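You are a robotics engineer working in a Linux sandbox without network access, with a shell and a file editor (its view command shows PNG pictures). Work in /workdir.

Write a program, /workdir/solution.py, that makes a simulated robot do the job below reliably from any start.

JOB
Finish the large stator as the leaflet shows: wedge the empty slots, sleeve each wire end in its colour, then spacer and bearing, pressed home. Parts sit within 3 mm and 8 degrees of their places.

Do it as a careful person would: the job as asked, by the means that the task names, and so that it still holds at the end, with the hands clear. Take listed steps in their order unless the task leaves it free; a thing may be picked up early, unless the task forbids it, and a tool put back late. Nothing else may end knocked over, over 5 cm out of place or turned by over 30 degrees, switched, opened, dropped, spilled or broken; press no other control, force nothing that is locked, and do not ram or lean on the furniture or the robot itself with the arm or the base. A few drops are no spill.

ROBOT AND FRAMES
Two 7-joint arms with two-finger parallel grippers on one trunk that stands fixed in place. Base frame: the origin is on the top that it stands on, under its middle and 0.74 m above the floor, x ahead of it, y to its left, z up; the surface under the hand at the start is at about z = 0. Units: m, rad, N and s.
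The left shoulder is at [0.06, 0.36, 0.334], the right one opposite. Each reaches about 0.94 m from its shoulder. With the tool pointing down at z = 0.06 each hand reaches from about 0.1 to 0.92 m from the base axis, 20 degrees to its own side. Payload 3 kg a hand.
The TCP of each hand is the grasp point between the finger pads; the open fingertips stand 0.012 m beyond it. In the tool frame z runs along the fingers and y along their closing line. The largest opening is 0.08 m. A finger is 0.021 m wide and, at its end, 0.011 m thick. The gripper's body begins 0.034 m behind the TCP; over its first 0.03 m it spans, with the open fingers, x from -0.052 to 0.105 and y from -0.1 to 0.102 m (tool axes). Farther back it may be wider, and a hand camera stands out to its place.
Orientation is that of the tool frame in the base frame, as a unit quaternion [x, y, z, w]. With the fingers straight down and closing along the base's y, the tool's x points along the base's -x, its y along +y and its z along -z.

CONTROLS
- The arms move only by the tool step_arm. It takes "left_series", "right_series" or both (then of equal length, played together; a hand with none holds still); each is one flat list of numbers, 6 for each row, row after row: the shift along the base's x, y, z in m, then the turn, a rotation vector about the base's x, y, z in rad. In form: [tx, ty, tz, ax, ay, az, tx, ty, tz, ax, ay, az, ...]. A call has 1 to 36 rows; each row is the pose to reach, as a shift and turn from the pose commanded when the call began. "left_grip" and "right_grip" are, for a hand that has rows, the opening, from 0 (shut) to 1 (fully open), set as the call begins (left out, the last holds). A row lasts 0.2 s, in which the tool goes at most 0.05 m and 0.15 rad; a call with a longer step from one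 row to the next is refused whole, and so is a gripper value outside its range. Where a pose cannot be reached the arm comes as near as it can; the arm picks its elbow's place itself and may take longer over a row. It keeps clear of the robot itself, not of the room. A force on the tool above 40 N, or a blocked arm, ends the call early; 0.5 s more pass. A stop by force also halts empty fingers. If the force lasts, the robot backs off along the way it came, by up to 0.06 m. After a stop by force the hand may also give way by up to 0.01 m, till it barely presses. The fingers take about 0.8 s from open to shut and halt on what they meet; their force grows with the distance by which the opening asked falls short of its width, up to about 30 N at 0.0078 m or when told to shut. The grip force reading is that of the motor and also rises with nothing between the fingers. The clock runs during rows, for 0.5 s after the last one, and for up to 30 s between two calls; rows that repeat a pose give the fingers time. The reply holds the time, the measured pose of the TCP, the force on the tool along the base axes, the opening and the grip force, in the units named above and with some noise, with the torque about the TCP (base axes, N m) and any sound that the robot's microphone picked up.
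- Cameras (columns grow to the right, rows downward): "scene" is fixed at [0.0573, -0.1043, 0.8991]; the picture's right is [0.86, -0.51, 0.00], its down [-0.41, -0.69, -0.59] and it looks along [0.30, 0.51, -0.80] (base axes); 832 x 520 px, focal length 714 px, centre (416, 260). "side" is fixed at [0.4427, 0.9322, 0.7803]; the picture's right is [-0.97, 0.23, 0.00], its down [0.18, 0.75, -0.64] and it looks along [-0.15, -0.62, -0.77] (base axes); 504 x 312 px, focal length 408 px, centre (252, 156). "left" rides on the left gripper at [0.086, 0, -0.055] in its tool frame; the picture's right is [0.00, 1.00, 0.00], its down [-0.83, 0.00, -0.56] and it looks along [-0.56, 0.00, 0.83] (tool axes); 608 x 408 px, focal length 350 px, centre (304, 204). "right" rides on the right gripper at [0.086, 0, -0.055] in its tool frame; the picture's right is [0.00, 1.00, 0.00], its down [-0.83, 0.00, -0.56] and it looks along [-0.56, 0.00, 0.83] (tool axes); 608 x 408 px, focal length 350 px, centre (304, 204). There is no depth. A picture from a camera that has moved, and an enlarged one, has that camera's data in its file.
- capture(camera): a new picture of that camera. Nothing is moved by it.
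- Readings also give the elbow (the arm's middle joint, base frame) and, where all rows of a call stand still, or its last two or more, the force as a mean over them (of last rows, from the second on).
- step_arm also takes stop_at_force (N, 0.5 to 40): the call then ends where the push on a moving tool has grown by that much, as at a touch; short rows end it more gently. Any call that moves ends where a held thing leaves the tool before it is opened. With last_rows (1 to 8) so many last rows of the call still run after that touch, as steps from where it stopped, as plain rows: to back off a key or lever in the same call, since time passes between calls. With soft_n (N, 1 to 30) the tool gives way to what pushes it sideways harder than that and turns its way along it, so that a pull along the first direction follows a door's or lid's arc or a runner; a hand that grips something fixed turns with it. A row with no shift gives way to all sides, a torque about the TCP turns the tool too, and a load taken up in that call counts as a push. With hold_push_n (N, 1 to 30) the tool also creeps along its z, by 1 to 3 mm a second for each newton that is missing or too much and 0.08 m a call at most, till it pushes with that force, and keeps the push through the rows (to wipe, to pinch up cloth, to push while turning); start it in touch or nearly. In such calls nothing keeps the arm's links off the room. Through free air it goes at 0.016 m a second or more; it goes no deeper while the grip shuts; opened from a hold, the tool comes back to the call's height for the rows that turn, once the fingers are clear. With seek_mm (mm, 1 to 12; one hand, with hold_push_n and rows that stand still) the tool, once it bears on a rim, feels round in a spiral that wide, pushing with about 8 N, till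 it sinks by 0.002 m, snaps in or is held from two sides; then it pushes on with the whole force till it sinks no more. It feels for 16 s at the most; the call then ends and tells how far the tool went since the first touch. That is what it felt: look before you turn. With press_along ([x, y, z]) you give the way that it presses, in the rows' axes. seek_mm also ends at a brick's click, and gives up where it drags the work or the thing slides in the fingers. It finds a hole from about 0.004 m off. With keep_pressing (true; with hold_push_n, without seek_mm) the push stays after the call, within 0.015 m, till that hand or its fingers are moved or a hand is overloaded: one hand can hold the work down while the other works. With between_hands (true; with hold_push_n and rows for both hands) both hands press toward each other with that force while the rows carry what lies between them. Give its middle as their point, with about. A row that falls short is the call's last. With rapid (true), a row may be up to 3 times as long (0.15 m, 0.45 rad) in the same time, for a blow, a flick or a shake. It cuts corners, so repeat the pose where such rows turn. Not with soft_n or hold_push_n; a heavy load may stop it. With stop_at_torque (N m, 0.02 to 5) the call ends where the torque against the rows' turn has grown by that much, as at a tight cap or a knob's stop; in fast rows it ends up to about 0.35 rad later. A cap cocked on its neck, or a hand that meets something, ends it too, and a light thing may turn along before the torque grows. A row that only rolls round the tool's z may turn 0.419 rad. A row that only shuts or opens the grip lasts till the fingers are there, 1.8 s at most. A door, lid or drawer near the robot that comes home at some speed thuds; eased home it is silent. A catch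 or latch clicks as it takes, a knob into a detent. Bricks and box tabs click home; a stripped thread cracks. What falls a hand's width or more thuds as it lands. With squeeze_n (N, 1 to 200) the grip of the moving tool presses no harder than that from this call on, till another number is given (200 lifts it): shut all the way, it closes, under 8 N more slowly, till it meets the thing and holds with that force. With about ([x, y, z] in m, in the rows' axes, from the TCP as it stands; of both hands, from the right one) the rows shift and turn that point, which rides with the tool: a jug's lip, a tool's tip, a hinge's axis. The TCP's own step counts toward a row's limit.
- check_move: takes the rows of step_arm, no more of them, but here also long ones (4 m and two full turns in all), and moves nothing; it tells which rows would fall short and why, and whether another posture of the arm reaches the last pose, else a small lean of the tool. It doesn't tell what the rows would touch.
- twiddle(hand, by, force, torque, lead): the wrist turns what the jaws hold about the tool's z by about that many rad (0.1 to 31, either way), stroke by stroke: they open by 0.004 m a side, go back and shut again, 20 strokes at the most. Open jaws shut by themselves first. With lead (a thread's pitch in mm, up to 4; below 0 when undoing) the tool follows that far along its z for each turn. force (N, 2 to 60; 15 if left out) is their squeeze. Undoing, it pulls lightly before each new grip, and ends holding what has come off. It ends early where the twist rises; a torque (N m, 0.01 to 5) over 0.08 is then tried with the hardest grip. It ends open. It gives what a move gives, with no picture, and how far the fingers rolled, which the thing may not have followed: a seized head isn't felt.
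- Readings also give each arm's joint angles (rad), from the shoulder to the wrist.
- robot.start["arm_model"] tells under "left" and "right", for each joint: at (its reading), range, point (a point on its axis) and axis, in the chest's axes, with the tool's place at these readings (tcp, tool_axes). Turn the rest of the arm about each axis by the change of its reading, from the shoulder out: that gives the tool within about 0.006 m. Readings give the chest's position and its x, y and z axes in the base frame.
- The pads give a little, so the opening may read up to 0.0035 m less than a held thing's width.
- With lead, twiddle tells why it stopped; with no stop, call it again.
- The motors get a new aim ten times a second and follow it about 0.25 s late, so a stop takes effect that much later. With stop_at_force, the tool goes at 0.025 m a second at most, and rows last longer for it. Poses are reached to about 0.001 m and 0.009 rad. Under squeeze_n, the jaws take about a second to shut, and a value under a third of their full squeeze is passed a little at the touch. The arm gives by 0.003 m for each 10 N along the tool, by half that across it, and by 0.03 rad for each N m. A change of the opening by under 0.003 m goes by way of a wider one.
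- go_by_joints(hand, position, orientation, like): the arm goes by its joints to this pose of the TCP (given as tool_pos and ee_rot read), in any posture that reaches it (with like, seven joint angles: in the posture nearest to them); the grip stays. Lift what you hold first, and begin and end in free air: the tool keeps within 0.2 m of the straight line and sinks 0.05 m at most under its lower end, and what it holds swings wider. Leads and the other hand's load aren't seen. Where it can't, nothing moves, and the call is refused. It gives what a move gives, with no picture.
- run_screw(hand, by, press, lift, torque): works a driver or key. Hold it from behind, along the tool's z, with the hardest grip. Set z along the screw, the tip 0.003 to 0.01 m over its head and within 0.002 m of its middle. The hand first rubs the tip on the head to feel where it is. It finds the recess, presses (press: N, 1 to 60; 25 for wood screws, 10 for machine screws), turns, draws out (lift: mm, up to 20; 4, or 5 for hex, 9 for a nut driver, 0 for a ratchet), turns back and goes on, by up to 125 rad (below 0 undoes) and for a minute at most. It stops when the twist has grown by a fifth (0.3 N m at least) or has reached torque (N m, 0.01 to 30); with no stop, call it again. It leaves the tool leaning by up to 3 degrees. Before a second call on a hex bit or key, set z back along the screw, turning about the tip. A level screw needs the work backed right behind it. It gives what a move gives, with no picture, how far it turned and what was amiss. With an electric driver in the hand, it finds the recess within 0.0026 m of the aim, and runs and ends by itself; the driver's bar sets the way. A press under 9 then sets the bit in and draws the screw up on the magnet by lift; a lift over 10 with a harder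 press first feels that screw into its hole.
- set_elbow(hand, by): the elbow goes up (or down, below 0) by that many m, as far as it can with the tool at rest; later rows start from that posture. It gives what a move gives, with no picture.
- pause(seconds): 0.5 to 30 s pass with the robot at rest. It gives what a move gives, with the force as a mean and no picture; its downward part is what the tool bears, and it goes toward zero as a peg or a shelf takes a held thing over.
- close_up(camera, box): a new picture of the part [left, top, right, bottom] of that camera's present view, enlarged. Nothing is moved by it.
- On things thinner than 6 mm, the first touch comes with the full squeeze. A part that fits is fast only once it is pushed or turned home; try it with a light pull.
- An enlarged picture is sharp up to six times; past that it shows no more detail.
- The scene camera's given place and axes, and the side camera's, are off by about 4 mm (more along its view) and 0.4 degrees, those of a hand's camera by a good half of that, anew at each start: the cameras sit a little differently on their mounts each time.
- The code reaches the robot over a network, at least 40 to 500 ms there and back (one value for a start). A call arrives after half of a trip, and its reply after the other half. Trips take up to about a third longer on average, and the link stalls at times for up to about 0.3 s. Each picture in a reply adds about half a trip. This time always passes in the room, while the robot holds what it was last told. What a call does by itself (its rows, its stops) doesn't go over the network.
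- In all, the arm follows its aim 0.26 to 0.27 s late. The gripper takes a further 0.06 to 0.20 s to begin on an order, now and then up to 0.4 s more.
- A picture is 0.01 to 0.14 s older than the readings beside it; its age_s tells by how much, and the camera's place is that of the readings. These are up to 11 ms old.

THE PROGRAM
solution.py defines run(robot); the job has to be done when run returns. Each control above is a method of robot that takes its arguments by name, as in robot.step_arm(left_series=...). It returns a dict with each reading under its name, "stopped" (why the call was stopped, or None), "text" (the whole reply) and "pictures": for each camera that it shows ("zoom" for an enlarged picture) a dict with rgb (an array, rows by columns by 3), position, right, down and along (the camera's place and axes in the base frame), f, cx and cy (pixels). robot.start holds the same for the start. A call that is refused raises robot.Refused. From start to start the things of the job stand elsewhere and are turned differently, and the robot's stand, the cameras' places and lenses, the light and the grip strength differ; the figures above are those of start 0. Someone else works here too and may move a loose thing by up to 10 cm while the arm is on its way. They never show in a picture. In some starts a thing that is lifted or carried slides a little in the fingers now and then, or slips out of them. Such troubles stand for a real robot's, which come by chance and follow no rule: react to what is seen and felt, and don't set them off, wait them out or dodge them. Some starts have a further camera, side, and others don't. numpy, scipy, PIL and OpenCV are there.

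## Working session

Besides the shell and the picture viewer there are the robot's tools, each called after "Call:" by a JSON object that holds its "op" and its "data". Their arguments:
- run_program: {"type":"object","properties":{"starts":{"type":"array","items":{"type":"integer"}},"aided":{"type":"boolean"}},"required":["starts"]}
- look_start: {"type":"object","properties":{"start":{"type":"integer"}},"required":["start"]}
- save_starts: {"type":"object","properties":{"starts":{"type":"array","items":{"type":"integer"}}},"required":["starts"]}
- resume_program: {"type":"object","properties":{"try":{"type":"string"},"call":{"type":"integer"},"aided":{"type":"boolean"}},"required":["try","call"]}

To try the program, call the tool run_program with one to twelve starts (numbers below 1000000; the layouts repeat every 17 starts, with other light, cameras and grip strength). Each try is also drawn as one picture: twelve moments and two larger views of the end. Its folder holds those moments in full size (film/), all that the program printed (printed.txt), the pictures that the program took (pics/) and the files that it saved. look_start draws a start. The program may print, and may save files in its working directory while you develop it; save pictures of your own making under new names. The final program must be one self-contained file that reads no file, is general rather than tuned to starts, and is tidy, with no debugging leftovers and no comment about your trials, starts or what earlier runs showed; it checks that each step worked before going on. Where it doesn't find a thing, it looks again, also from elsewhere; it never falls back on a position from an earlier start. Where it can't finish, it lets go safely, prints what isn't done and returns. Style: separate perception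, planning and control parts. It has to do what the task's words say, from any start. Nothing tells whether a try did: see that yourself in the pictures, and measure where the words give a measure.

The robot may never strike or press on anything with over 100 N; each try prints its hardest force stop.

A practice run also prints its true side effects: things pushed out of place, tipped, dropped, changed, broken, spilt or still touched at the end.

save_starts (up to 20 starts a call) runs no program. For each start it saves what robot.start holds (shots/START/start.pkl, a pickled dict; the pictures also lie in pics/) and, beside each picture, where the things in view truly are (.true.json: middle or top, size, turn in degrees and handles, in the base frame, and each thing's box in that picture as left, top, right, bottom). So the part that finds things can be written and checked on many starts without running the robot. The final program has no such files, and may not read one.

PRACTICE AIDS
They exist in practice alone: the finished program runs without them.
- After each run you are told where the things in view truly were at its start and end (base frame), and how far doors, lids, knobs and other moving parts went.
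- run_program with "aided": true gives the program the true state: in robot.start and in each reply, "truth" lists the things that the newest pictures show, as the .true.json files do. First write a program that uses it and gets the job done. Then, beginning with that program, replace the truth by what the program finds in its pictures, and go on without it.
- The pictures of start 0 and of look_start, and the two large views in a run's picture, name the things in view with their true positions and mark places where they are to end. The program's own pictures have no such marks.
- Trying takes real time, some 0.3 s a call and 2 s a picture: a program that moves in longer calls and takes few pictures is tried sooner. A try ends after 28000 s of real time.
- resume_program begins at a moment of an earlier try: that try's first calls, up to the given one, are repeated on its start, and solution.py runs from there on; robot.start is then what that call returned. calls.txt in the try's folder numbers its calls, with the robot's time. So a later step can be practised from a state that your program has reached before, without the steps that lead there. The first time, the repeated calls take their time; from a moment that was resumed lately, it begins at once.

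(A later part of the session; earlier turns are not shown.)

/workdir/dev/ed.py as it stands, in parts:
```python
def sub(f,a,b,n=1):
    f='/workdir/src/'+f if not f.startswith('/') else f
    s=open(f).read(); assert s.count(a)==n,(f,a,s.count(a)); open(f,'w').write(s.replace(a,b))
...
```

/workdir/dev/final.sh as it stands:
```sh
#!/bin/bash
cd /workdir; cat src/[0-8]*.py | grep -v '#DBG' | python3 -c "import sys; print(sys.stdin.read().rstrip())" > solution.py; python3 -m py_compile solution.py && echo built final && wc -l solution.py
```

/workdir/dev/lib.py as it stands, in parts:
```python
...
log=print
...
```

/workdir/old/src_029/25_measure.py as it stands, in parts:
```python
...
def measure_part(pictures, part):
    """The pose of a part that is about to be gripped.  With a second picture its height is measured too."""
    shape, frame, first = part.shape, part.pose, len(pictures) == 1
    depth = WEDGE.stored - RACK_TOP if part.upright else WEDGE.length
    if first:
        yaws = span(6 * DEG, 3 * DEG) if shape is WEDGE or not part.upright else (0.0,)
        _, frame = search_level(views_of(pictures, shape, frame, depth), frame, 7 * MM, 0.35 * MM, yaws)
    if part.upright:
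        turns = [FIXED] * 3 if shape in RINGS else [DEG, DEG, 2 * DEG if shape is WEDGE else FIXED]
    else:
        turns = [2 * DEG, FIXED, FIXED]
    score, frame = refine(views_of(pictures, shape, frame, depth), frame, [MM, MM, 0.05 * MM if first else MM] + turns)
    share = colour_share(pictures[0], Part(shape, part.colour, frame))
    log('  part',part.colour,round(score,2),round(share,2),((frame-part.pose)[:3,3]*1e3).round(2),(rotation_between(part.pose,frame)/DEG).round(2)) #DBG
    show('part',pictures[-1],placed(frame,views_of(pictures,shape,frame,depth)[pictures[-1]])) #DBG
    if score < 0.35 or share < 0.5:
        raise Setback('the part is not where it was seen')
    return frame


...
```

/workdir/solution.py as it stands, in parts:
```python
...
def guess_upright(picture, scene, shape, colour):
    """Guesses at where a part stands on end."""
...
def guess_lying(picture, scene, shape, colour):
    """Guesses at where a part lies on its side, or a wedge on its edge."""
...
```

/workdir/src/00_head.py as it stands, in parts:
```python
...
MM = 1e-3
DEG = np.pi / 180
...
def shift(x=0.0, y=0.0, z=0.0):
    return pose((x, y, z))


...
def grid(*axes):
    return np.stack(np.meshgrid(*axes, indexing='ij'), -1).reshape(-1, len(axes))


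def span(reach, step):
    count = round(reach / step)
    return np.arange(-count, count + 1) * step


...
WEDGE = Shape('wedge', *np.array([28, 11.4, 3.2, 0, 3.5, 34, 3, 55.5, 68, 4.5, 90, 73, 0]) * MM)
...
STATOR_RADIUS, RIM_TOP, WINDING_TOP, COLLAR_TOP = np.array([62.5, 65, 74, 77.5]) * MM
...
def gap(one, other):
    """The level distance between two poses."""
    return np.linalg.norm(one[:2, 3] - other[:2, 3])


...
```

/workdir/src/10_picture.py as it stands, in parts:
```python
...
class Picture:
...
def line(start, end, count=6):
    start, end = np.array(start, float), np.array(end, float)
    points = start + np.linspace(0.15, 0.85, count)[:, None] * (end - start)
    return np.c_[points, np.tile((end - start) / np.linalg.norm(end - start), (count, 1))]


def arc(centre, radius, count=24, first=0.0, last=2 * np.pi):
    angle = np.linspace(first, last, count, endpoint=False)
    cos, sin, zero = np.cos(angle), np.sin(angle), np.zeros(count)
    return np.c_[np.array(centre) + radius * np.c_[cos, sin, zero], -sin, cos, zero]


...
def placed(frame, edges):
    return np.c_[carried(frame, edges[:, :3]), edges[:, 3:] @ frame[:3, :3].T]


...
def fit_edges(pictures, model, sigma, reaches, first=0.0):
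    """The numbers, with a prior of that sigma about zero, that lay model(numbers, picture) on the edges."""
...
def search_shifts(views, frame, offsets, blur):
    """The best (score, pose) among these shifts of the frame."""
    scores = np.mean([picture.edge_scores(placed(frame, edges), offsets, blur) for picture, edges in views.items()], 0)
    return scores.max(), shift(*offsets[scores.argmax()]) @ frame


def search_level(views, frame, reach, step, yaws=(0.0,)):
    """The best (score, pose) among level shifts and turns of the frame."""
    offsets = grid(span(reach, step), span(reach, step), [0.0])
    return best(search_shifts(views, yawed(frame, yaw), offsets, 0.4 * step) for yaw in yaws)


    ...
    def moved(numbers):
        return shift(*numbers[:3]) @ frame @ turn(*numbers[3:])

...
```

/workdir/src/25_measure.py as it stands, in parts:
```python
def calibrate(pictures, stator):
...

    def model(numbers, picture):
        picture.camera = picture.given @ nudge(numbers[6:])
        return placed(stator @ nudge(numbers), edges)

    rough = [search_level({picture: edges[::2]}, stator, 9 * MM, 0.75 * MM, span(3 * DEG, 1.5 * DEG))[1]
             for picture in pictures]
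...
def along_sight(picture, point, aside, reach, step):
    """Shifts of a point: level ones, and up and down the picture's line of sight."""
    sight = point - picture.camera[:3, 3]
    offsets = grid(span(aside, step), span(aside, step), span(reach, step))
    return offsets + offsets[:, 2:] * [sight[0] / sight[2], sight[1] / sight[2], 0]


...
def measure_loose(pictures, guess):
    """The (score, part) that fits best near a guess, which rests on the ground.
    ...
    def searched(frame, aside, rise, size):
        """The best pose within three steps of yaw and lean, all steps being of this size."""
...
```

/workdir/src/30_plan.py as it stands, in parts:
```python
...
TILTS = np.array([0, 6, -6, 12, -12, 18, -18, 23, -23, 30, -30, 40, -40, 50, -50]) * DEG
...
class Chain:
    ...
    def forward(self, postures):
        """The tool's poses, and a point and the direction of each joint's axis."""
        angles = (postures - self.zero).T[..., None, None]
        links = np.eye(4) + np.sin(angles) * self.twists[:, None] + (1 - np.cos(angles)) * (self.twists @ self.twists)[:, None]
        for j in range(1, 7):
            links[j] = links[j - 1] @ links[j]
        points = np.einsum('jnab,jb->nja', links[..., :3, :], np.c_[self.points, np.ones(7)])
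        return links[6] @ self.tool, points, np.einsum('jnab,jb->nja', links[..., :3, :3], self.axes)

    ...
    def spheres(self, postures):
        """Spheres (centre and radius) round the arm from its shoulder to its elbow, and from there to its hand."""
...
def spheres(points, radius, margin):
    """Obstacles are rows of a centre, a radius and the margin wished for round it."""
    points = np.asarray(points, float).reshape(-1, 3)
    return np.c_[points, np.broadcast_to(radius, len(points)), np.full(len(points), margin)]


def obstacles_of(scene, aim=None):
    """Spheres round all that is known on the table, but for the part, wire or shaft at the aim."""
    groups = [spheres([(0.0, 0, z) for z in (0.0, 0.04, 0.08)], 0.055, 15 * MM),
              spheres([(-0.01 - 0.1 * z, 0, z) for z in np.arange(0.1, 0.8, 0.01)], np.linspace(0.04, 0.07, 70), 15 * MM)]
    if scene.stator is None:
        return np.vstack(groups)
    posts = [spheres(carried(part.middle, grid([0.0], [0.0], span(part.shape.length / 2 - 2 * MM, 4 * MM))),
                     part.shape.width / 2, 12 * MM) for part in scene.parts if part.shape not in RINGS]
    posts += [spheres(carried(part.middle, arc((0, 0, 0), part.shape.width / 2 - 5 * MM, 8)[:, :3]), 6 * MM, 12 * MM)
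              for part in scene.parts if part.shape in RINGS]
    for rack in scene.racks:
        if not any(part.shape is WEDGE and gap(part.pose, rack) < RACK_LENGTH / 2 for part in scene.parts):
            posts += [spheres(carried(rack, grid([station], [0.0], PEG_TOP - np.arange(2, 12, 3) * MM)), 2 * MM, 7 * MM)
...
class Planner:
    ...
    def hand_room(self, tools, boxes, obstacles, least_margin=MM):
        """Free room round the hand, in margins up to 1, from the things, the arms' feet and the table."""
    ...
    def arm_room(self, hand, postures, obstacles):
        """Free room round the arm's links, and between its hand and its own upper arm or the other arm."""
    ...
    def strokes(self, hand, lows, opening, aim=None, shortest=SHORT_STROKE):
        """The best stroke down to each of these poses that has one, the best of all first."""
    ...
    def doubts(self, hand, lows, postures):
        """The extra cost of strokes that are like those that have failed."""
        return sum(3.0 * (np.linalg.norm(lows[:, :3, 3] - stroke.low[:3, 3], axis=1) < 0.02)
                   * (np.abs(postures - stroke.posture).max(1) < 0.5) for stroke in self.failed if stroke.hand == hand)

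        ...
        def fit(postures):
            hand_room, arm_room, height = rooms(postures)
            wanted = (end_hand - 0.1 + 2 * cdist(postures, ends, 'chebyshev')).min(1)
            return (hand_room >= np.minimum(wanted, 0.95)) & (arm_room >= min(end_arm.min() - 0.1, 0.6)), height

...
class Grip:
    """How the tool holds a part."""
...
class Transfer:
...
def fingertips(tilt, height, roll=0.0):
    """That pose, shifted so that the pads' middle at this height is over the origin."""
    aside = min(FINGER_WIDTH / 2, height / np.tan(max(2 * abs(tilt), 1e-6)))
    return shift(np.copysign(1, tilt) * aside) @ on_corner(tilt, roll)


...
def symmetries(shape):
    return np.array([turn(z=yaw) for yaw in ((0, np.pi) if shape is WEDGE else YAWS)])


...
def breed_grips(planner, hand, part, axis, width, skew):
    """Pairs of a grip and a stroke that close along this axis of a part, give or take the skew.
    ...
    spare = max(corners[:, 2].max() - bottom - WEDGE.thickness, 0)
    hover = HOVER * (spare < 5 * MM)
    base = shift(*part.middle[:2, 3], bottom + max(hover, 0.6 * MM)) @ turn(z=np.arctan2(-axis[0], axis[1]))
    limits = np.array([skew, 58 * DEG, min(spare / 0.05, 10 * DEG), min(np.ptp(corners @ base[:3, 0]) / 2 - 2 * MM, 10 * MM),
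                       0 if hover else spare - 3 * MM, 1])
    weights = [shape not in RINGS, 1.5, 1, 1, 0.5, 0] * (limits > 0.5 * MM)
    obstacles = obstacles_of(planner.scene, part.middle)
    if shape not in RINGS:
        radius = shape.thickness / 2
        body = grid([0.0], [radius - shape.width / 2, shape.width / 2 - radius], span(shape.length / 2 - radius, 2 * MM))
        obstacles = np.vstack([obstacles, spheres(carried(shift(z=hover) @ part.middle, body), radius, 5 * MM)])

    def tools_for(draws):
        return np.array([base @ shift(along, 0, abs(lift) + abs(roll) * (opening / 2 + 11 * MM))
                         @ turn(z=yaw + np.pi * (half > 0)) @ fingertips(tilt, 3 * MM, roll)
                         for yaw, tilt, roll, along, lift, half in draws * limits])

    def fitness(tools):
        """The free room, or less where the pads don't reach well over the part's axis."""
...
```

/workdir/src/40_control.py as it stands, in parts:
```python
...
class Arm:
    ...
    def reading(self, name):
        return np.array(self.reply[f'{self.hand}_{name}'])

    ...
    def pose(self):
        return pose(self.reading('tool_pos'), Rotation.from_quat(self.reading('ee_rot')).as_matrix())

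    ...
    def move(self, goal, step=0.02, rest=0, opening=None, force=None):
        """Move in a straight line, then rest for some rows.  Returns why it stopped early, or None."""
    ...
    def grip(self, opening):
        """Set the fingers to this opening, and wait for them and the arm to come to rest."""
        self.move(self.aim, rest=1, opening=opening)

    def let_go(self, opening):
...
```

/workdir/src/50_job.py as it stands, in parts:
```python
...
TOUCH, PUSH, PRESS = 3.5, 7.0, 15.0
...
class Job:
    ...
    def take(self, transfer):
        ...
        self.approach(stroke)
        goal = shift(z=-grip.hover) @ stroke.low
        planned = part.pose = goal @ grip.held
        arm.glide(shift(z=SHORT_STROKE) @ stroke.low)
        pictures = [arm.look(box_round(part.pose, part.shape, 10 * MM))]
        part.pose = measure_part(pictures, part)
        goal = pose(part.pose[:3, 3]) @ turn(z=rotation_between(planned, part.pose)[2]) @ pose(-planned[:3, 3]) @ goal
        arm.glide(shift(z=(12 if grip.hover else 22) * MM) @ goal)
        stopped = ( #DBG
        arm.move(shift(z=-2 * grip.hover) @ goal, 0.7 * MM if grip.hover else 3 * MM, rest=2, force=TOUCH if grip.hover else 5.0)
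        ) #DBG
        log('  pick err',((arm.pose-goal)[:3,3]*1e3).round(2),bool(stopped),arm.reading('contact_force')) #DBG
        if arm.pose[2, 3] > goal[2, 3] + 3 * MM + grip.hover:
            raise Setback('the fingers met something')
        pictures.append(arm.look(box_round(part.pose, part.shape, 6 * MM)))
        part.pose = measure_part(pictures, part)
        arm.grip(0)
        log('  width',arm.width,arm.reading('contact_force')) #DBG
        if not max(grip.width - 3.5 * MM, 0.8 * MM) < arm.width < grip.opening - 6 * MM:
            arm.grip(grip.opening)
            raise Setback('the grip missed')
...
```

```bash
cd /workdir && awk 'length>120{print NR": "length": "$0}' solution.py; cat dev/ed.py
```

```text
209: 123:         """The part as it comes to rest when it is let go at this pose.  A wedge on its edge is tipped over along its x."""
382: 121:     edges = [line(corners[a], corners[b], int(np.clip(np.linalg.norm(flat[a] - flat[b]) / MM, 2, 12))) for a, b in sides]
393: 122:     edges = [arc((0, 0, -bevel), outer, 18, *front), arc((0, 0, bevel - inset - shape.length), outer - inset, 14, *front)]
463: 123:     fitted = moved(fit_edges(list(views), lambda numbers, picture: placed(moved(numbers), views[picture]), sigma, reaches))
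684: 138:         _, frame = search_level(views, frame, 7 * MM, 0.35 * MM, span(6 * DEG, 3 * DEG) if shape is WEDGE or not part.upright else (0.0,))
686: 124:         _, frame = search_shifts(views, frame, along_sight(pictures[0], frame[:3, 3], 0.5 * MM, 4 * MM, 0.5 * MM), 0.3 * MM)
718: 121:         frame = searched(searched(frame, 3 * MM, 18 * MM, 1), MM, 3 * MM, 0.5) if deep else searched(frame, 7 * MM, 0, 1)
857: 127:         links = np.eye(4) + np.sin(angles) * self.twists[:, None] + (1 - np.cos(angles)) * (self.twists @ self.twists)[:, None]
870: 123:             twist = (twist[:, [2, 0, 1], [1, 2, 0]] - twist[:, [1, 2, 0], [2, 0, 1]]) / np.sinc(angle / np.pi)[:, None] / 2
874: 121:             slopes = np.concatenate([np.cross(axes, tools[:, None, :3, 3] - points), 0.3 * axes], 2) * weights[..., None]
936: 122:               spheres([(-0.01 - 0.1 * z, 0, z) for z in np.arange(0.1, 0.8, 0.01)], np.linspace(0.04, 0.07, 70), 15 * MM)]
1071: 123:                          + 0.05 * np.abs(postures - self.postures[hand]).sum(1) + self.doubts(hand, lows[index], postures))
1088: 125:             return self.hand_room(tools, boxes, obstacles, 20 * MM), self.arm_room(hand, postures, obstacles), tools[:, 2, 3]
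1105: 124:             nodes = start + shares * (goal - start) + random.normal(size=(count, 7)) * random.uniform(0.05, 0.6, (count, 1))
1241: 125:     limits = np.array([skew, 58 * DEG, min(spare / 0.05, 10 * DEG), min(np.ptp(corners @ base[:3, 0]) / 2 - 2 * MM, 10 * MM),
1247: 121:         body = grid([0.0], [radius - shape.width / 2, shape.width / 2 - radius], span(shape.length / 2 - radius, 2 * MM))
1271: 127:     return [(Grip(np.linalg.inv(shift(z=-hover) @ stroke.low) @ part.pose, width, opening, hover, costs[stroke.index]), stroke)
1282: 122:             pairs += breed_grips(planner, hand, part, axis, width, min(skew, 20 * DEG) if width == shape.length else skew)
1317: 129:     tools = [top @ shift(5 * MM * (shape is WEDGE and tilt == 0)) @ symmetry @ fingertips(tilt, 0.4 * MM)      # off the windings
1619: 122:             guesses += guess_lying(picture, scene, shape, seat.colour) + guess_upright(picture, scene, shape, seat.colour)
1621: 134:                           key=lambda fit: 0.2 * (gap(fit[1].middle, scene.stator) < STATOR_RADIUS) - fit[0])      # it has look-alikes
1645: 129:         arm.move(shift(z=-2 * grip.hover) @ goal, 0.7 * MM if grip.hover else 3 * MM, rest=2, force=TOUCH if grip.hover else 5.0)
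def sub(f,a,b,n=1):
    f='/workdir/src/'+f if not f.startswith('/') else f
    s=open(f).read(); assert s.count(a)==n,(f,a,s.count(a)); open(f,'w').write(s.replace(a,b))
def between(f,a,b,new):
    f='/workdir/src/'+f if not f.startswith('/') else f
    s=open(f).read(); assert s.count(a)==1,(f,a,s.count(a)); i=s.index(a); j=s.index(b,i+len(a)) if b else len(s); open(f,'w').write(s[:i]+new+s[j:])
```

```bash
cd /workdir && cat > /tmp/e1.py <<'E'
exec(open('/workdir/dev/ed.py').read())
sub('00_head.py','''"""The part as it comes to rest when it is let go at this pose.  A wedge on its edge is tipped over along its x."""''',
 '''"""The part as it comes to rest when let go at this pose.  A wedge on its edge is tipped over along its x."""''')
sub('10_picture.py','''    edges = [line(corners[a], corners[b], int(np.clip(np.linalg.norm(flat[a] - flat[b]) / MM, 2, 12))) for a, b in sides]
''','''    edges = [line(corners[a], corners[b], int(np.clip(np.linalg.norm(flat[a] - flat[b]) / MM, 2, 12)))
             for a, b in sides]
''')
sub('10_picture.py','''    edges = [arc((0, 0, -bevel), outer, 18, *front), arc((0, 0, bevel - inset - shape.length), outer - inset, 14, *front)]
''','''    edges = [arc((0, 0, -bevel), outer, 18, *front),
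             arc((0, 0, bevel - inset - shape.length), outer - inset, 14, *front)]
''')
sub('10_picture.py','''    fitted = moved(fit_edges(list(views), lambda numbers, picture: placed(moved(numbers), views[picture]), sigma, reaches))
''','''    def model(numbers, picture):
        return placed(moved(numbers), views[picture])

    fitted = moved(fit_edges(list(views), model, sigma, reaches))
''')
sub('25_measure.py','''        _, frame = search_level(views, frame, 7 * MM, 0.35 * MM, span(6 * DEG, 3 * DEG) if shape is WEDGE or not part.upright else (0.0,))
    else:
        _, frame = search_shifts(views, frame, along_sight(pictures[0], frame[:3, 3], 0.5 * MM, 4 * MM, 0.5 * MM), 0.3 * MM)
''','''        yaws = span(6 * DEG, 3 * DEG) if shape is WEDGE or not part.upright else (0.0,)
        _, frame = search_level(views, frame, 7 * MM, 0.35 * MM, yaws)
    else:
        offsets = along_sight(pictures[0], frame[:3, 3], 0.5 * MM, 4 * MM, 0.5 * MM)
        _, frame = search_shifts(views, frame, offsets, 0.3 * MM)
''')
sub('30_plan.py','''        angles = (postures - self.zero).T[..., None, None]
        links = np.eye(4) + np.sin(angles) * self.twists[:, None] + (1 - np.cos(angles)) * (self.twists @ self.twists)[:, None]
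''','''        angles, twists = (postures - self.zero).T[..., None, None], self.twists[:, None]
        links = np.eye(4) + np.sin(angles) * twists + (1 - np.cos(angles)) * (twists @ twists)
''')
sub('30_plan.py','''            twist = (twist[:, [2, 0, 1], [1, 2, 0]] - twist[:, [1, 2, 0], [2, 0, 1]]) / np.sinc(angle / np.pi)[:, None] / 2
            error = np.c_[goals[busy, :3, 3] - tools[:, :3, 3], 0.3 * twist]
''','''            sines = (twist[:, [2, 0, 1], [1, 2, 0]] - twist[:, [1, 2, 0], [2, 0, 1]]) / 2
            error = np.c_[goals[busy, :3, 3] - tools[:, :3, 3], 0.3 * sines / np.sinc(angle / np.pi)[:, None]]
''')
sub('30_plan.py','''            slopes = np.concatenate([np.cross(axes, tools[:, None, :3, 3] - points), 0.3 * axes], 2) * weights[..., None]
''','''            levers = tools[:, None, :3, 3] - points
            slopes = np.concatenate([np.cross(axes, levers), 0.3 * axes], 2) * weights[..., None]
''')
sub('30_plan.py','''    groups = [spheres([(0.0, 0, z) for z in (0.0, 0.04, 0.08)], 0.055, 15 * MM),
              spheres([(-0.01 - 0.1 * z, 0, z) for z in np.arange(0.1, 0.8, 0.01)], np.linspace(0.04, 0.07, 70), 15 * MM)]
''','''    mast = [(-0.01 - 0.1 * z, 0, z) for z in np.arange(0.1, 0.8, 0.01)]
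    groups = [spheres([(0.0, 0, z) for z in (0.0, 0.04, 0.08)], 0.055, 15 * MM),
              spheres(mast, np.linspace(0.04, 0.07, len(mast)), 15 * MM)]
''')
sub('30_plan.py','''                         + 0.05 * np.abs(postures - self.postures[hand]).sum(1) + self.doubts(hand, lows[index], postures))
''','''                         + 0.05 * np.abs(postures - self.postures[hand]).sum(1)
                         + self.doubts(hand, lows[index], postures))
''')
sub('30_plan.py','''            return self.hand_room(tools, boxes, obstacles, 20 * MM), self.arm_room(hand, postures, obstacles), tools[:, 2, 3]
''','''            hand_room = self.hand_room(tools, boxes, obstacles, 20 * MM)
            return hand_room, self.arm_room(hand, postures, obstacles), tools[:, 2, 3]
''')
sub('30_plan.py','''            nodes = start + shares * (goal - start) + random.normal(size=(count, 7)) * random.uniform(0.05, 0.6, (count, 1))
''','''            scatter = random.normal(size=(count, 7)) * random.uniform(0.05, 0.6, (count, 1))
            nodes = start + shares * (goal - start) + scatter
''')
sub('30_plan.py','''    limits = np.array([skew, 58 * DEG, min(spare / 0.05, 10 * DEG), min(np.ptp(corners @ base[:3, 0]) / 2 - 2 * MM, 10 * MM),
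                       0 if hover else spare - 3 * MM, 1])
''','''    along = min(np.ptp(corners @ base[:3, 0]) / 2 - 2 * MM, 10 * MM)
    limits = np.array([skew, 58 * DEG, min(spare / 0.05, 10 * DEG), along, 0 if hover else spare - 3 * MM, 1])
''')
sub('30_plan.py','''        radius = shape.thickness / 2
        body = grid([0.0], [radius - shape.width / 2, shape.width / 2 - radius], span(shape.length / 2 - radius, 2 * MM))
''','''        radius, aside = shape.thickness / 2, (shape.width - shape.thickness) / 2
        body = grid([0.0], [-aside, aside], span(shape.length / 2 - radius, 2 * MM))
''')
sub('30_plan.py','''    return [(Grip(np.linalg.inv(shift(z=-hover) @ stroke.low) @ part.pose, width, opening, hover, costs[stroke.index]), stroke)
            for stroke in planner.strokes(hand, tools_for(fit), opening, part.middle)]
''','''    tools = tools_for(fit)
    held = [np.linalg.inv(shift(z=-hover) @ tool) @ part.pose for tool in tools]
    return [(Grip(held[stroke.index], width, opening, hover, costs[stroke.index]), stroke)
            for stroke in planner.strokes(hand, tools, opening, part.middle)]
''')
sub('30_plan.py','''            pairs += breed_grips(planner, hand, part, axis, width, min(skew, 20 * DEG) if width == shape.length else skew)
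''','''            limit = min(skew, 20 * DEG) if width == shape.length else skew
            pairs += breed_grips(planner, hand, part, axis, width, limit)
''')
sub('30_plan.py','''    tools = [top @ shift(5 * MM * (shape is WEDGE and tilt == 0)) @ symmetry @ fingertips(tilt, 0.4 * MM)      # off the windings
             for tilt in TILTS[:11] for symmetry in symmetries(shape)]
''','''    off_windings = 5 * MM * (shape is WEDGE)
    tools = [top @ shift(off_windings * (tilt == 0)) @ symmetry @ fingertips(tilt, 0.4 * MM)
             for tilt in TILTS[:11] for symmetry in symmetries(shape)]
''')
sub('50_job.py','''            guesses += guess_lying(picture, scene, shape, seat.colour) + guess_upright(picture, scene, shape, seat.colour)
            fits = sorted((measure_loose([picture], guess) for guess in guesses),
                          key=lambda fit: 0.2 * (gap(fit[1].middle, scene.stator) < STATOR_RADIUS) - fit[0])      # it has look-alikes
''','''            guesses += guess_lying(picture, scene, shape, seat.colour)
            guesses += guess_upright(picture, scene, shape, seat.colour)
            fits = [measure_loose([picture], guess) for guess in guesses]
            # The stator is full of look-alikes, so guesses on it come later.
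            fits.sort(key=lambda fit: 0.2 * (gap(fit[1].middle, scene.stator) < STATOR_RADIUS) - fit[0])
''')
sub('50_job.py','''        stopped = ( #DBG
        arm.move(shift(z=-2 * grip.hover) @ goal, 0.7 * MM if grip.hover else 3 * MM, rest=2, force=TOUCH if grip.hover else 5.0)
        ) #DBG
        log('  pick err',((arm.pose-goal)[:3,3]*1e3).round(2),bool(stopped),arm.reading('contact_force')) #DBG
''','''        step, force = (0.7 * MM, TOUCH) if grip.hover else (3 * MM, 5.0)
        arm.move(shift(z=-2 * grip.hover) @ goal, step, rest=2, force=force)
        log('  pick err',((arm.pose-goal)[:3,3]*1e3).round(2),bool(arm.reply['stopped']),arm.reading('contact_force')) #DBG
''')
sub('40_control.py','''        """Set the fingers to this opening, and wait for them and the arm to come to rest."""
        self.move(self.aim, rest=1, opening=opening)
''','''        """Set the fingers to this opening and wait till all is at rest.  A jolt halts them: then they try again."""
        if self.move(self.aim, rest=1, opening=opening):
            self.move(self.aim, rest=1, opening=opening)
''')
E
python3 /tmp/e1.py && dev/final.sh && awk 'length>120{print NR": "length": "$0}' solution.py; cat dev/t_plan.py | head -30
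```

```text
built final
1855 solution.py
725: 121:         frame = searched(searched(frame, 3 * MM, 18 * MM, 1), MM, 3 * MM, 0.5) if deep else searched(frame, 7 * MM, 0, 1)
exec(open('/workdir/dev/lib.py').read())
EXTRA={1:dict(st=(.36,.47),lf=(.598,.408,-88)),12:dict(st=(.36,.47),lf=(.5975,.49,-90))}
def scene_of(i):
    T=layout(i); sc=Scene()
    for t in T:
        c=t['centre']; n=t['name']; f=shift(c[0],c[1])
        if n=='large stator': sc.stator=f
        if n=='stator leaflet': sc.leaflet=f@turn(z=(t['yaw']+90)*DEG)@shift(-.0965)
        if n=='slot wedge': sc.parts.append(Part(WEDGE,'white',f@turn(z=t['yaw']*DEG)@shift(z=.034)))
        if n.endswith(' sleeve'): sc.parts.append(Part(SLEEVE,n.split()[0],f@turn(z=t['yaw']*DEG)@shift(z=.046)))
        if n=='brass spacer': sc.parts.append(Part(SPACER,'brass',f@shift(z=.012)))
        if n=='shielded bearing': sc.parts.append(Part(BEARING,'steel',f@shift(z=.010)))
    for sh in(WEDGE,SLEEVE):
        P=[p for p in sc.parts if p.shape is sh]; m=np.mean([p.pose[:3,3] for p in P],0); sc.racks.append(pose([m[0],m[1],0],P[0].pose[:3,:3]))
    if i in EXTRA:
        sc.stator=shift(*EXTRA[i]['st']); l=EXTRA[i]['lf']; sc.leaflet=shift(*l[:2])@turn(z=(l[2]+90)*DEG)@shift(-.0965)
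    sc.seats=[Seat(WEDGE,'white',a*DEG) for a in(180,0,90,270)]+[Seat(SLEEVE,c,a) for c,a in zip(SLEEVE_COLOURS,WIRE_ANGLES)]+[Seat(SPACER,'brass',0),Seat(BEARING,'steel',0)]
    P=grid(span(.25,.05),span(.25,.05),[0.])+sc.stator[:3,3]; ob=obstacles_of(sc)
    sc.spots=[pose(p) for p in P[(cdist(P[:,:2],ob[:,:2])-ob[:,3]).min(1)>.05] if p[0]>.18 and p[0]<.52]
    return sc
def desc(s):
    R=s.low[:3,:3]; return '%4.0f/%3.0f'%(np.arctan2(-R[0,1],R[1,1])/DEG,np.arcsin(R[2,0])/DEG)
if __name__=='__main__':
  for i in map(int,sys.argv[1:]):
    sc=scene_of(i); st=start(i); pl=Planner(st,sc); t=time.time()
    q=pl.postures; q.update(left=np.array([0,-.7,0,2.5,0,1.2,0]),right=PARKED['right']); act='left'; sc.seats.insert(2,sc.seats.pop(0)); sc.seats=order_seats(pl,sc.seats); s=str([round(x.angle/DEG) for x in sc.seats[:4]])
    class R: start=st
    cam=Arm(R,'left',pl).camera; s+=' S'+''.join(str(len(pl.strokes('left',[pose(p,[[0,1,0],[1,0,0],[0,0,-1]])@np.linalg.inv(cam)],.08,shortest=0))) for p in SURVEY_PLACES)
    for seat in sc.seats:
      for again in range(2):
```

```bash
cd /workdir && cat > /tmp/e2.py <<'E'
exec(open('/workdir/dev/ed.py').read())
sub('25_measure.py','''        frame = searched(searched(frame, 3 * MM, 18 * MM, 1), MM, 3 * MM, 0.5) if deep else searched(frame, 7 * MM, 0, 1)
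''','''        for aside, rise, size in ((3 * MM, 18 * MM, 1), (MM, 3 * MM, 0.5)) if deep else ((7 * MM, 0, 1),):
            frame = searched(frame, aside, rise, size)
''')
E
python3 /tmp/e2.py && timeout 500 python3 dev/t_plan.py 0 7 2>&1 | cut -c1-400; dev/final.sh; cp solution.py old/final_041.py
```

```text
0 [180, 0, 270, 90] S1111 whi:L18 3.0 11 whi:L0 0.4 11 whi:L12t 1.8 11 whi:L12 1.9 11 bla:L0 1.1 11 red:L12 1.9 11 yel:L12 1.9 11 blu:L0 1.2 11 bra:L18 1.5 11 pl18 0.2 ste:L12 1.5 11 pl18 0.2 52s
7 [90, 0, 180, 270] S1111 park2 whi:R6 3.7 11 whi:R-6t 1.6 22 whi:R12 2.1 12s whi:R30 3.5 22s bla:R0 1.5 22 red:R6 1.3 22 yel:R0 0.1 11 blu:R0 0.9 22 RELbra:R-31 7.4 11 bra:R0 0.2 11 pr0 0.0 ste:R0 0.4 11 pr0 0.0 58s
built final
1856 solution.py
```

Call:
{"op": "run_program", "data": {"starts": [56,57,59,60,61,62,63,64,65,66,67,68], "aided": false}}

```text
start 56: the simulator could not run this start; take another

start 57: the simulator could not run this start; take another

start 59: the simulator could not run this start; take another

start 60: the simulator could not run this start; take another

start 61: the simulator could not run this start; take another

start 62: the simulator could not run this start; take another

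start 63: the simulator could not run this start; take another

start 64: the simulator could not run this start; take another

start 65: the simulator could not run this start; take another

start 66: the simulator could not run this start; take another

start 67: the simulator could not run this start; take another

start 68: the simulator could not run this start; take another
```

```bash
cd /workdir; ls -t runs | head -5; df -h /workdir /tmp | cat; free -m; ps aux --sort=-%mem | head -5 | cut -c1-200; du -sh runs shots
```

```text
040_start4
040_start3
040_start7
040_start16
040_start13
Filesystem      Size  Used Avail Use% Mounted on
/dev/vda        252G  5.4G   76G   7% /
/dev/vda        252G  5.4G   76G   7% /
               total        used        free      shared  buff/cache   available
Mem:            3987         281        3797          13          65        3706
Swap:              0           0           0
USER       PID %CPU %MEM    VSZ   RSS TTY      STAT START   TIME COMMAND
root         1  0.6  0.3  69748 14572 ?        S<Ll 16:17   2:05 /process_api --firecracker-init --addr 0.0.0.0:2024 --max-ws-buffer-size 32768 --block-local-connections --log-vsock-port 5002 --contro
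agent      820  0.0  0.1   5904  4880 ?        Ss   16:19   0:00 bash /dev/fd/3
agent     6113  0.0  0.1   7112  4200 ?        R    22:03   0:00 ps aux --sort=-%mem
4.0G	runs
77M	shots
```

Call:
{"op": "run_program", "data": {"starts": [69,70,71,72,73,74], "aided": false}}

```text
start 69: the program ran to its end; ended at 785 s after 398 calls; force stops 0; side effects: none; picture: runs/042_start69/film.png
truly, at the start (base frame, m): red sleeve middle [0.431, 0.293, 0.03], turned -106.0 degrees; yellow sleeve middle [0.408, 0.216, 0.03], turned -106.0 degrees; blue sleeve middle [0.442, 0.331, 0.03], turned -106.0 degrees; black sleeve middle [0.419, 0.254, 0.03], turned -106.0 degrees; slot wedge middle [0.154, 0.647, 0.02], turned -56.0 degrees; slot wedge middle [0.176, 0.613, 0.02], turned -56.0 degrees; slot wedge middle [0.198, 0.58, 0.02], turned -56.0 degrees; slot wedge middle [0.221, 0.547, 0.02], turned -56.0 degrees; brass spacer middle [0.419, 0.579, 0.006], turned -38.0 degrees; shielded bearing middle [0.267, 0.333, 0.005], turned 28.0 degrees; yellow screwdriver middle [0.505, -0.232, 0.083], turned -90.0 degrees; ceiling fan motor leaflet middle [0.637, -0.18, 0.133], turned -90.0 degrees; cover screw middle [0.505, -0.135, 0.041], turned -90.0 degrees; cover screw middle [0.505, -0.165, 0.041], turned -90.0 degrees; cover screw middle [0.505, -0.195, 0.041], turned -90.0 degrees; upper motor cover middle [0.415, 0.045, 0.021], turned -70.0 degrees
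truly, at the end (base frame, m): red sleeve middle [0.334, 0.495, 0.094], turned -112.0 degrees; yellow sleeve middle [0.335, 0.444, 0.094], turned -55.0 degrees; blue sleeve middle [0.385, 0.445, 0.094], turned -96.0 degrees; black sleeve middle [0.385, 0.495, 0.094], turned -67.0 degrees; slot wedge middle [0.305, 0.47, 0.059], turned -179.0 degrees; slot wedge middle [0.416, 0.47, 0.059], turned 0.0 degrees; slot wedge middle [0.36, 0.525, 0.059], turned -88.0 degrees; slot wedge middle [0.36, 0.415, 0.059], turned 90.0 degrees; brass spacer middle [0.36, 0.47, 0.083], turned -69.0 degrees; shielded bearing middle [0.36, 0.47, 0.094], turned 78.0 degrees; yellow screwdriver middle [0.505, -0.232, 0.083], turned -90.0 degrees; wound stator middle [0.45, -0.39, 0.061], turned -90.0 degrees; folded blue shorts middle [0.33, 0.983, 0.024], turned -89.0 degrees
black sleeve: the part slipped out of the fingers
black sleeve: neither hand can bring the part there
black sleeve: neither hand can bring the part there
The stator is finished.

start 70: the program ran to its end; ended at 690 s after 331 calls; force stops 0; side effects: none; picture: runs/042_start70/film.png
truly, at the start (base frame, m): red sleeve middle [0.386, 0.192, 0.03], turned -102.0 degrees; yellow sleeve middle [0.37, 0.113, 0.03], turned -102.0 degrees; blue sleeve middle [0.394, 0.231, 0.03], turned -102.0 degrees; black sleeve middle [0.378, 0.153, 0.03], turned -102.0 degrees; slot wedge middle [0.286, 0.617, 0.02], turned -80.0 degrees; slot wedge middle [0.293, 0.578, 0.02], turned -80.0 degrees; slot wedge middle [0.3, 0.538, 0.02], turned -80.0 degrees; slot wedge middle [0.306, 0.499, 0.02], turned -80.0 degrees; brass spacer middle [0.449, 0.543, 0.006], turned -64.0 degrees; shielded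 bearing middle [0.297, 0.165, 0.005], turned -20.0 degrees; stator leaflet middle [0.61, 0.42, 0.133], turned -86.0 degrees; large stator middle [0.36, 0.37, 0.061], turned -90.0 degrees; upper motor cover middle [0.415, -0.055, 0.021], turned -70.0 degrees; wedge rack middle [0.296, 0.558, 0.008], turned -80.0 degrees; sleeve rack middle [0.382, 0.172, 0.014], turned -102.0 degrees; ceiling fan motor leaflet middle [0.637, -0.28, 0.133], turned -90.0 degrees
truly, at the end (base frame, m): red sleeve middle [0.334, 0.395, 0.094], turned -156.0 degrees; yellow sleeve middle [0.334, 0.345, 0.094], turned -65.0 degrees; blue sleeve middle [0.385, 0.344, 0.094], turned -84.0 degrees; black sleeve middle [0.386, 0.395, 0.094], turned -65.0 degrees; slot wedge middle [0.305, 0.37, 0.059], turned -180.0 degrees; slot wedge middle [0.415, 0.37, 0.059], turned 179.0 degrees; slot wedge middle [0.36, 0.314, 0.059], turned -93.0 degrees; slot wedge middle [0.36, 0.426, 0.059], turned -90.0 degrees; brass spacer middle [0.36, 0.37, 0.083], turned -75.0 degrees; shielded bearing middle [0.36, 0.37, 0.094], turned 31.0 degrees; yellow screwdriver middle [0.505, -0.332, 0.083], turned -90.0 degrees; folded blue shorts middle [0.33, 0.883, 0.024], turned -89.0 degrees; folded grey shorts middle [0.324, 0.875, 0.008], turned -91.0 degrees; cover screw middle [0.505, -0.295, 0.041], turned -90.0 degrees
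steel bearing: the part slipped out of the fingers
The stator is finished.

start 71: the program ran to its end; ended at 635 s after 326 calls; force stops 0; side effects: none; picture: runs/042_start71/film.png
truly, at the start (base frame, m): red sleeve middle [0.155, 0.009, 0.03], turned -55.0 degrees; yellow sleeve middle [0.2, -0.056, 0.03], turned -55.0 degrees; blue sleeve middle [0.132, 0.042, 0.03], turned -55.0 degrees; black sleeve middle [0.178, -0.024, 0.03], turned -55.0 degrees; slot wedge middle [0.187, 0.283, 0.02], turned -86.0 degrees; slot wedge middle [0.19, 0.243, 0.02], turned -86.0 degrees; slot wedge middle [0.193, 0.203, 0.02], turned -86.0 degrees; slot wedge middle [0.196, 0.163, 0.02], turned -86.0 degrees; brass spacer middle [0.396, 0.227, 0.006], turned -20.0 degrees; shielded bearing middle [0.344, -0.072, 0.005], turned -5.0 degrees; stator leaflet middle [0.579, 0.084, 0.133], turned -88.0 degrees; folded blue shorts middle [0.28, 0.633, 0.024], turned -89.0 degrees; folded grey shorts middle [0.274, 0.624, 0.008], turned -91.0 degrees; large stator middle [0.31, 0.12, 0.061], turned -90.0 degrees
truly, at the end (base frame, m): red sleeve middle [0.285, 0.145, 0.094], turned -105.0 degrees; yellow sleeve middle [0.285, 0.094, 0.094], turned -85.0 degrees; blue sleeve middle [0.336, 0.094, 0.094], turned -116.0 degrees; black sleeve middle [0.336, 0.145, 0.094], turned -55.0 degrees; slot wedge middle [0.31, 0.064, 0.059], turned -91.0 degrees; slot wedge middle [0.31, 0.176, 0.059], turned 90.0 degrees; slot wedge middle [0.365, 0.12, 0.059], turned -177.0 degrees; slot wedge middle [0.254, 0.12, 0.059], turned 0.0 degrees; brass spacer middle [0.31, 0.12, 0.083], turned -30.0 degrees; shielded bearing middle [0.31, 0.12, 0.094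], turned 15.0 degrees; yellow screwdriver middle [0.455, -0.582, 0.083], turned -90.0 degrees
The stator is finished.

start 72: the program ran to its end; ended at 856 s after 381 calls; force stops 0; side effects: none; picture: runs/042_start72/film.png
truly, at the start (base frame, m): red sleeve middle [0.232, 0.312, 0.03], turned -100.0 degrees; yellow sleeve middle [0.218, 0.233, 0.03], turned -100.0 degrees; blue sleeve middle [0.239, 0.351, 0.03], turned -100.0 degrees; black sleeve middle [0.225, 0.273, 0.03], turned -100.0 degrees; slot wedge middle [0.208, 0.633, 0.02], turned -60.0 degrees; slot wedge middle [0.228, 0.599, 0.02], turned -60.0 degrees; slot wedge middle [0.248, 0.564, 0.02], turned -60.0 degrees; slot wedge middle [0.268, 0.529, 0.02], turned -60.0 degrees; brass spacer middle [0.459, 0.452, 0.006], turned -109.0 degrees; shielded bearing middle [0.446, 0.261, 0.005], turned 62.0 degrees; large stator middle [0.36, 0.37, 0.061], turned -90.0 degrees; stator leaflet middle [0.634, 0.37, 0.133], turned -90.0 degrees; upper motor cover middle [0.415, -0.055, 0.021], turned -70.0 degrees; wedge rack middle [0.238, 0.581, 0.008], turned -60.0 degrees; cover screw middle [0.505, -0.235, 0.041], turned -90.0 degrees
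truly, at the end (base frame, m): red sleeve middle [0.335, 0.395, 0.094], turned -175.0 degrees; yellow sleeve middle [0.334, 0.344, 0.094], turned -165.0 degrees; blue sleeve middle [0.385, 0.344, 0.094], turned -145.0 degrees; black sleeve middle [0.385, 0.396, 0.094], turned -55.0 degrees; slot wedge middle [0.36, 0.426, 0.059], turned -90.0 degrees; slot wedge middle [0.305, 0.37, 0.059], turned 178.0 degrees; slot wedge middle [0.416, 0.37, 0.059], turned 0.0 degrees; slot wedge middle [0.36, 0.315, 0.059], turned -90.0 degrees; brass spacer middle [0.36, 0.37, 0.083], turned -109.0 degrees; shielded bearing middle [0.36, 0.37, 0.094], turned 71.0 degrees; yellow screwdriver middle [0.505, -0.332, 0.083], turned -90.0 degrees; folded blue shorts middle [0.33, 0.883, 0.024], turned -89.0 degrees; folded grey shorts middle [0.324, 0.874, 0.008], turned -91.0 degrees; cover screw middle [0.505, -0.295, 0.041], turned -90.0 degrees
wedge at 180 degrees: the part slipped out of the fingers
wedge at 90 degrees: the part is not seen in its seat
The stator is finished.

start 73: the program ran to its end; ended at 547 s after 304 calls; force stops 0; side effects: none; picture: runs/042_start73/film.png
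truly, at the start (base frame, m): red sleeve middle [0.444, -0.014, 0.03], turned -105.0 degrees; yellow sleeve middle [0.423, -0.091, 0.03], turned -105.0 degrees; blue sleeve middle [0.454, 0.025, 0.03], turned -105.0 degrees; black sleeve middle [0.434, -0.053, 0.03], turned -105.0 degrees; slot wedge middle [0.379, 0.416, 0.02], turned -119.0 degrees; slot wedge middle [0.36, 0.381, 0.02], turned -119.0 degrees; slot wedge middle [0.341, 0.346, 0.02], turned -119.0 degrees; slot wedge middle [0.321, 0.311, 0.02], turned -119.0 degrees; brass spacer middle [0.471, 0.256, 0.006], turned 6.0 degrees; shielded bearing middle [0.277, 0.049, 0.005], turned 122.0 degrees; stator leaflet middle [0.618, 0.196, 0.133], turned -91.0 degrees; wedge rack middle [0.35, 0.363, 0.008], turned -119.0 degrees; folded blue shorts middle [0.33, 0.683, 0.024], turned -89.0 degrees; folded grey shorts middle [0.324, 0.674, 0.008], turned -91.0 degrees; sleeve rack middle [0.439, -0.033, 0.014], turned -105.0 degrees; large stator middle [0.36, 0.17, 0.061], turned -90.0 degrees
truly, at the end (base frame, m): red sleeve middle [0.335, 0.196, 0.094], turned -65.0 degrees; yellow sleeve middle [0.335, 0.145, 0.094], turned -95.0 degrees; blue sleeve middle [0.385, 0.145, 0.094], turned -105.0 degrees; black sleeve middle [0.385, 0.196, 0.094], turned -104.0 degrees; slot wedge middle [0.415, 0.17, 0.059], turned -180.0 degrees; slot wedge middle [0.304, 0.17, 0.059], turned 180.0 degrees; slot wedge middle [0.36, 0.225, 0.059], turned -91.0 degrees; slot wedge middle [0.36, 0.115, 0.059], turned 91.0 degrees; brass spacer middle [0.36, 0.17, 0.083], turned 7.0 degrees; shielded bearing middle [0.36, 0.17, 0.094], turned 102.0 degrees; yellow screwdriver middle [0.505, -0.532, 0.083],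 turned -90.0 degrees; cover screw middle [0.505, -0.435, 0.041], turned -90.0 degrees; folded blue shorts middle [0.33, 0.683, 0.024], turned -89.0 degrees
The stator is finished.

start 74: the program ran to its end; ended at 643 s after 316 calls; force stops 0; side effects: none; picture: runs/042_start74/film.png
truly, at the start (base frame, m): red sleeve middle [0.277, -0.061, 0.03], turned -100.0 degrees; yellow sleeve middle [0.263, -0.139, 0.03], turned -100.0 degrees; blue sleeve middle [0.284, -0.021, 0.03], turned -100.0 degrees; black sleeve middle [0.27, -0.1, 0.03], turned -100.0 degrees; slot wedge middle [0.346, 0.384, 0.02], turned -110.0 degrees; slot wedge middle [0.332, 0.346, 0.02], turned -110.0 degrees; slot wedge middle [0.318, 0.309, 0.02], turned -110.0 degrees; slot wedge middle [0.304, 0.271, 0.02], turned -110.0 degrees; brass spacer middle [0.415, 0.2, 0.006], turned -56.0 degrees; shielded bearing middle [0.396, -0.054, 0.005], turned -134.0 degrees; stator leaflet middle [0.564, 0.139, 0.133], turned -88.0 degrees; large stator middle [0.31, 0.12, 0.061], turned -90.0 degrees; sleeve rack middle [0.274, -0.08, 0.014], turned -100.0 degrees; folded blue shorts middle [0.28, 0.633, 0.024], turned -89.0 degrees
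truly, at the end (base frame, m): red sleeve middle [0.284, 0.145, 0.094], turned -85.0 degrees; yellow sleeve middle [0.284, 0.094, 0.094], turned -85.0 degrees; blue sleeve middle [0.335, 0.094, 0.094], turned -77.0 degrees; black sleeve middle [0.336, 0.145, 0.094], turned -85.0 degrees; slot wedge middle [0.366, 0.12, 0.059], turned -180.0 degrees; slot wedge middle [0.254, 0.12, 0.059], turned 179.0 degrees; slot wedge middle [0.31, 0.065, 0.059], turned -91.0 degrees; slot wedge middle [0.31, 0.175, 0.059], turned -90.0 degrees; brass spacer middle [0.31, 0.12, 0.083], turned -56.0 degrees; shielded bearing middle [0.31, 0.12, 0.094], turned -124.0 degrees; yellow screwdriver middle [0.455, -0.582, 0.083], turned -90.0 degrees
The stator is finished.
```

```bash
cd /workdir; ls runs/042_start69 runs/042_start69/pics | head -30; cat runs/042_start69/printed.txt; grep -n -c . runs/042_start69/calls.txt; sed -n 1,5p runs/042_start69/calls.txt
```

```text
runs/042_start69:
calls.txt
film
film.png
pics
printed.txt
solution.py

runs/042_start69/pics:
000_left.json
000_left.png
000_right.json
000_right.png
000_scene.json
000_scene.png
000_side.json
000_side.png
011_zoom.json
011_zoom.png
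012_zoom.json
012_zoom.png
013_zoom.json
013_zoom.png
014_zoom.json
014_zoom.png
018_zoom.json
018_zoom.png
021_zoom.json
021_zoom.png
025_zoom.json
black sleeve: the part slipped out of the fingers
black sleeve: neither hand can bring the part there
black sleeve: neither hand can bring the part there
The stator is finished.
398
1 1.8 s step_arm
2 2.6 s step_arm
3 4.4 s step_arm
4 5.1 s step_arm
5 7.8 s go_by_joints
```

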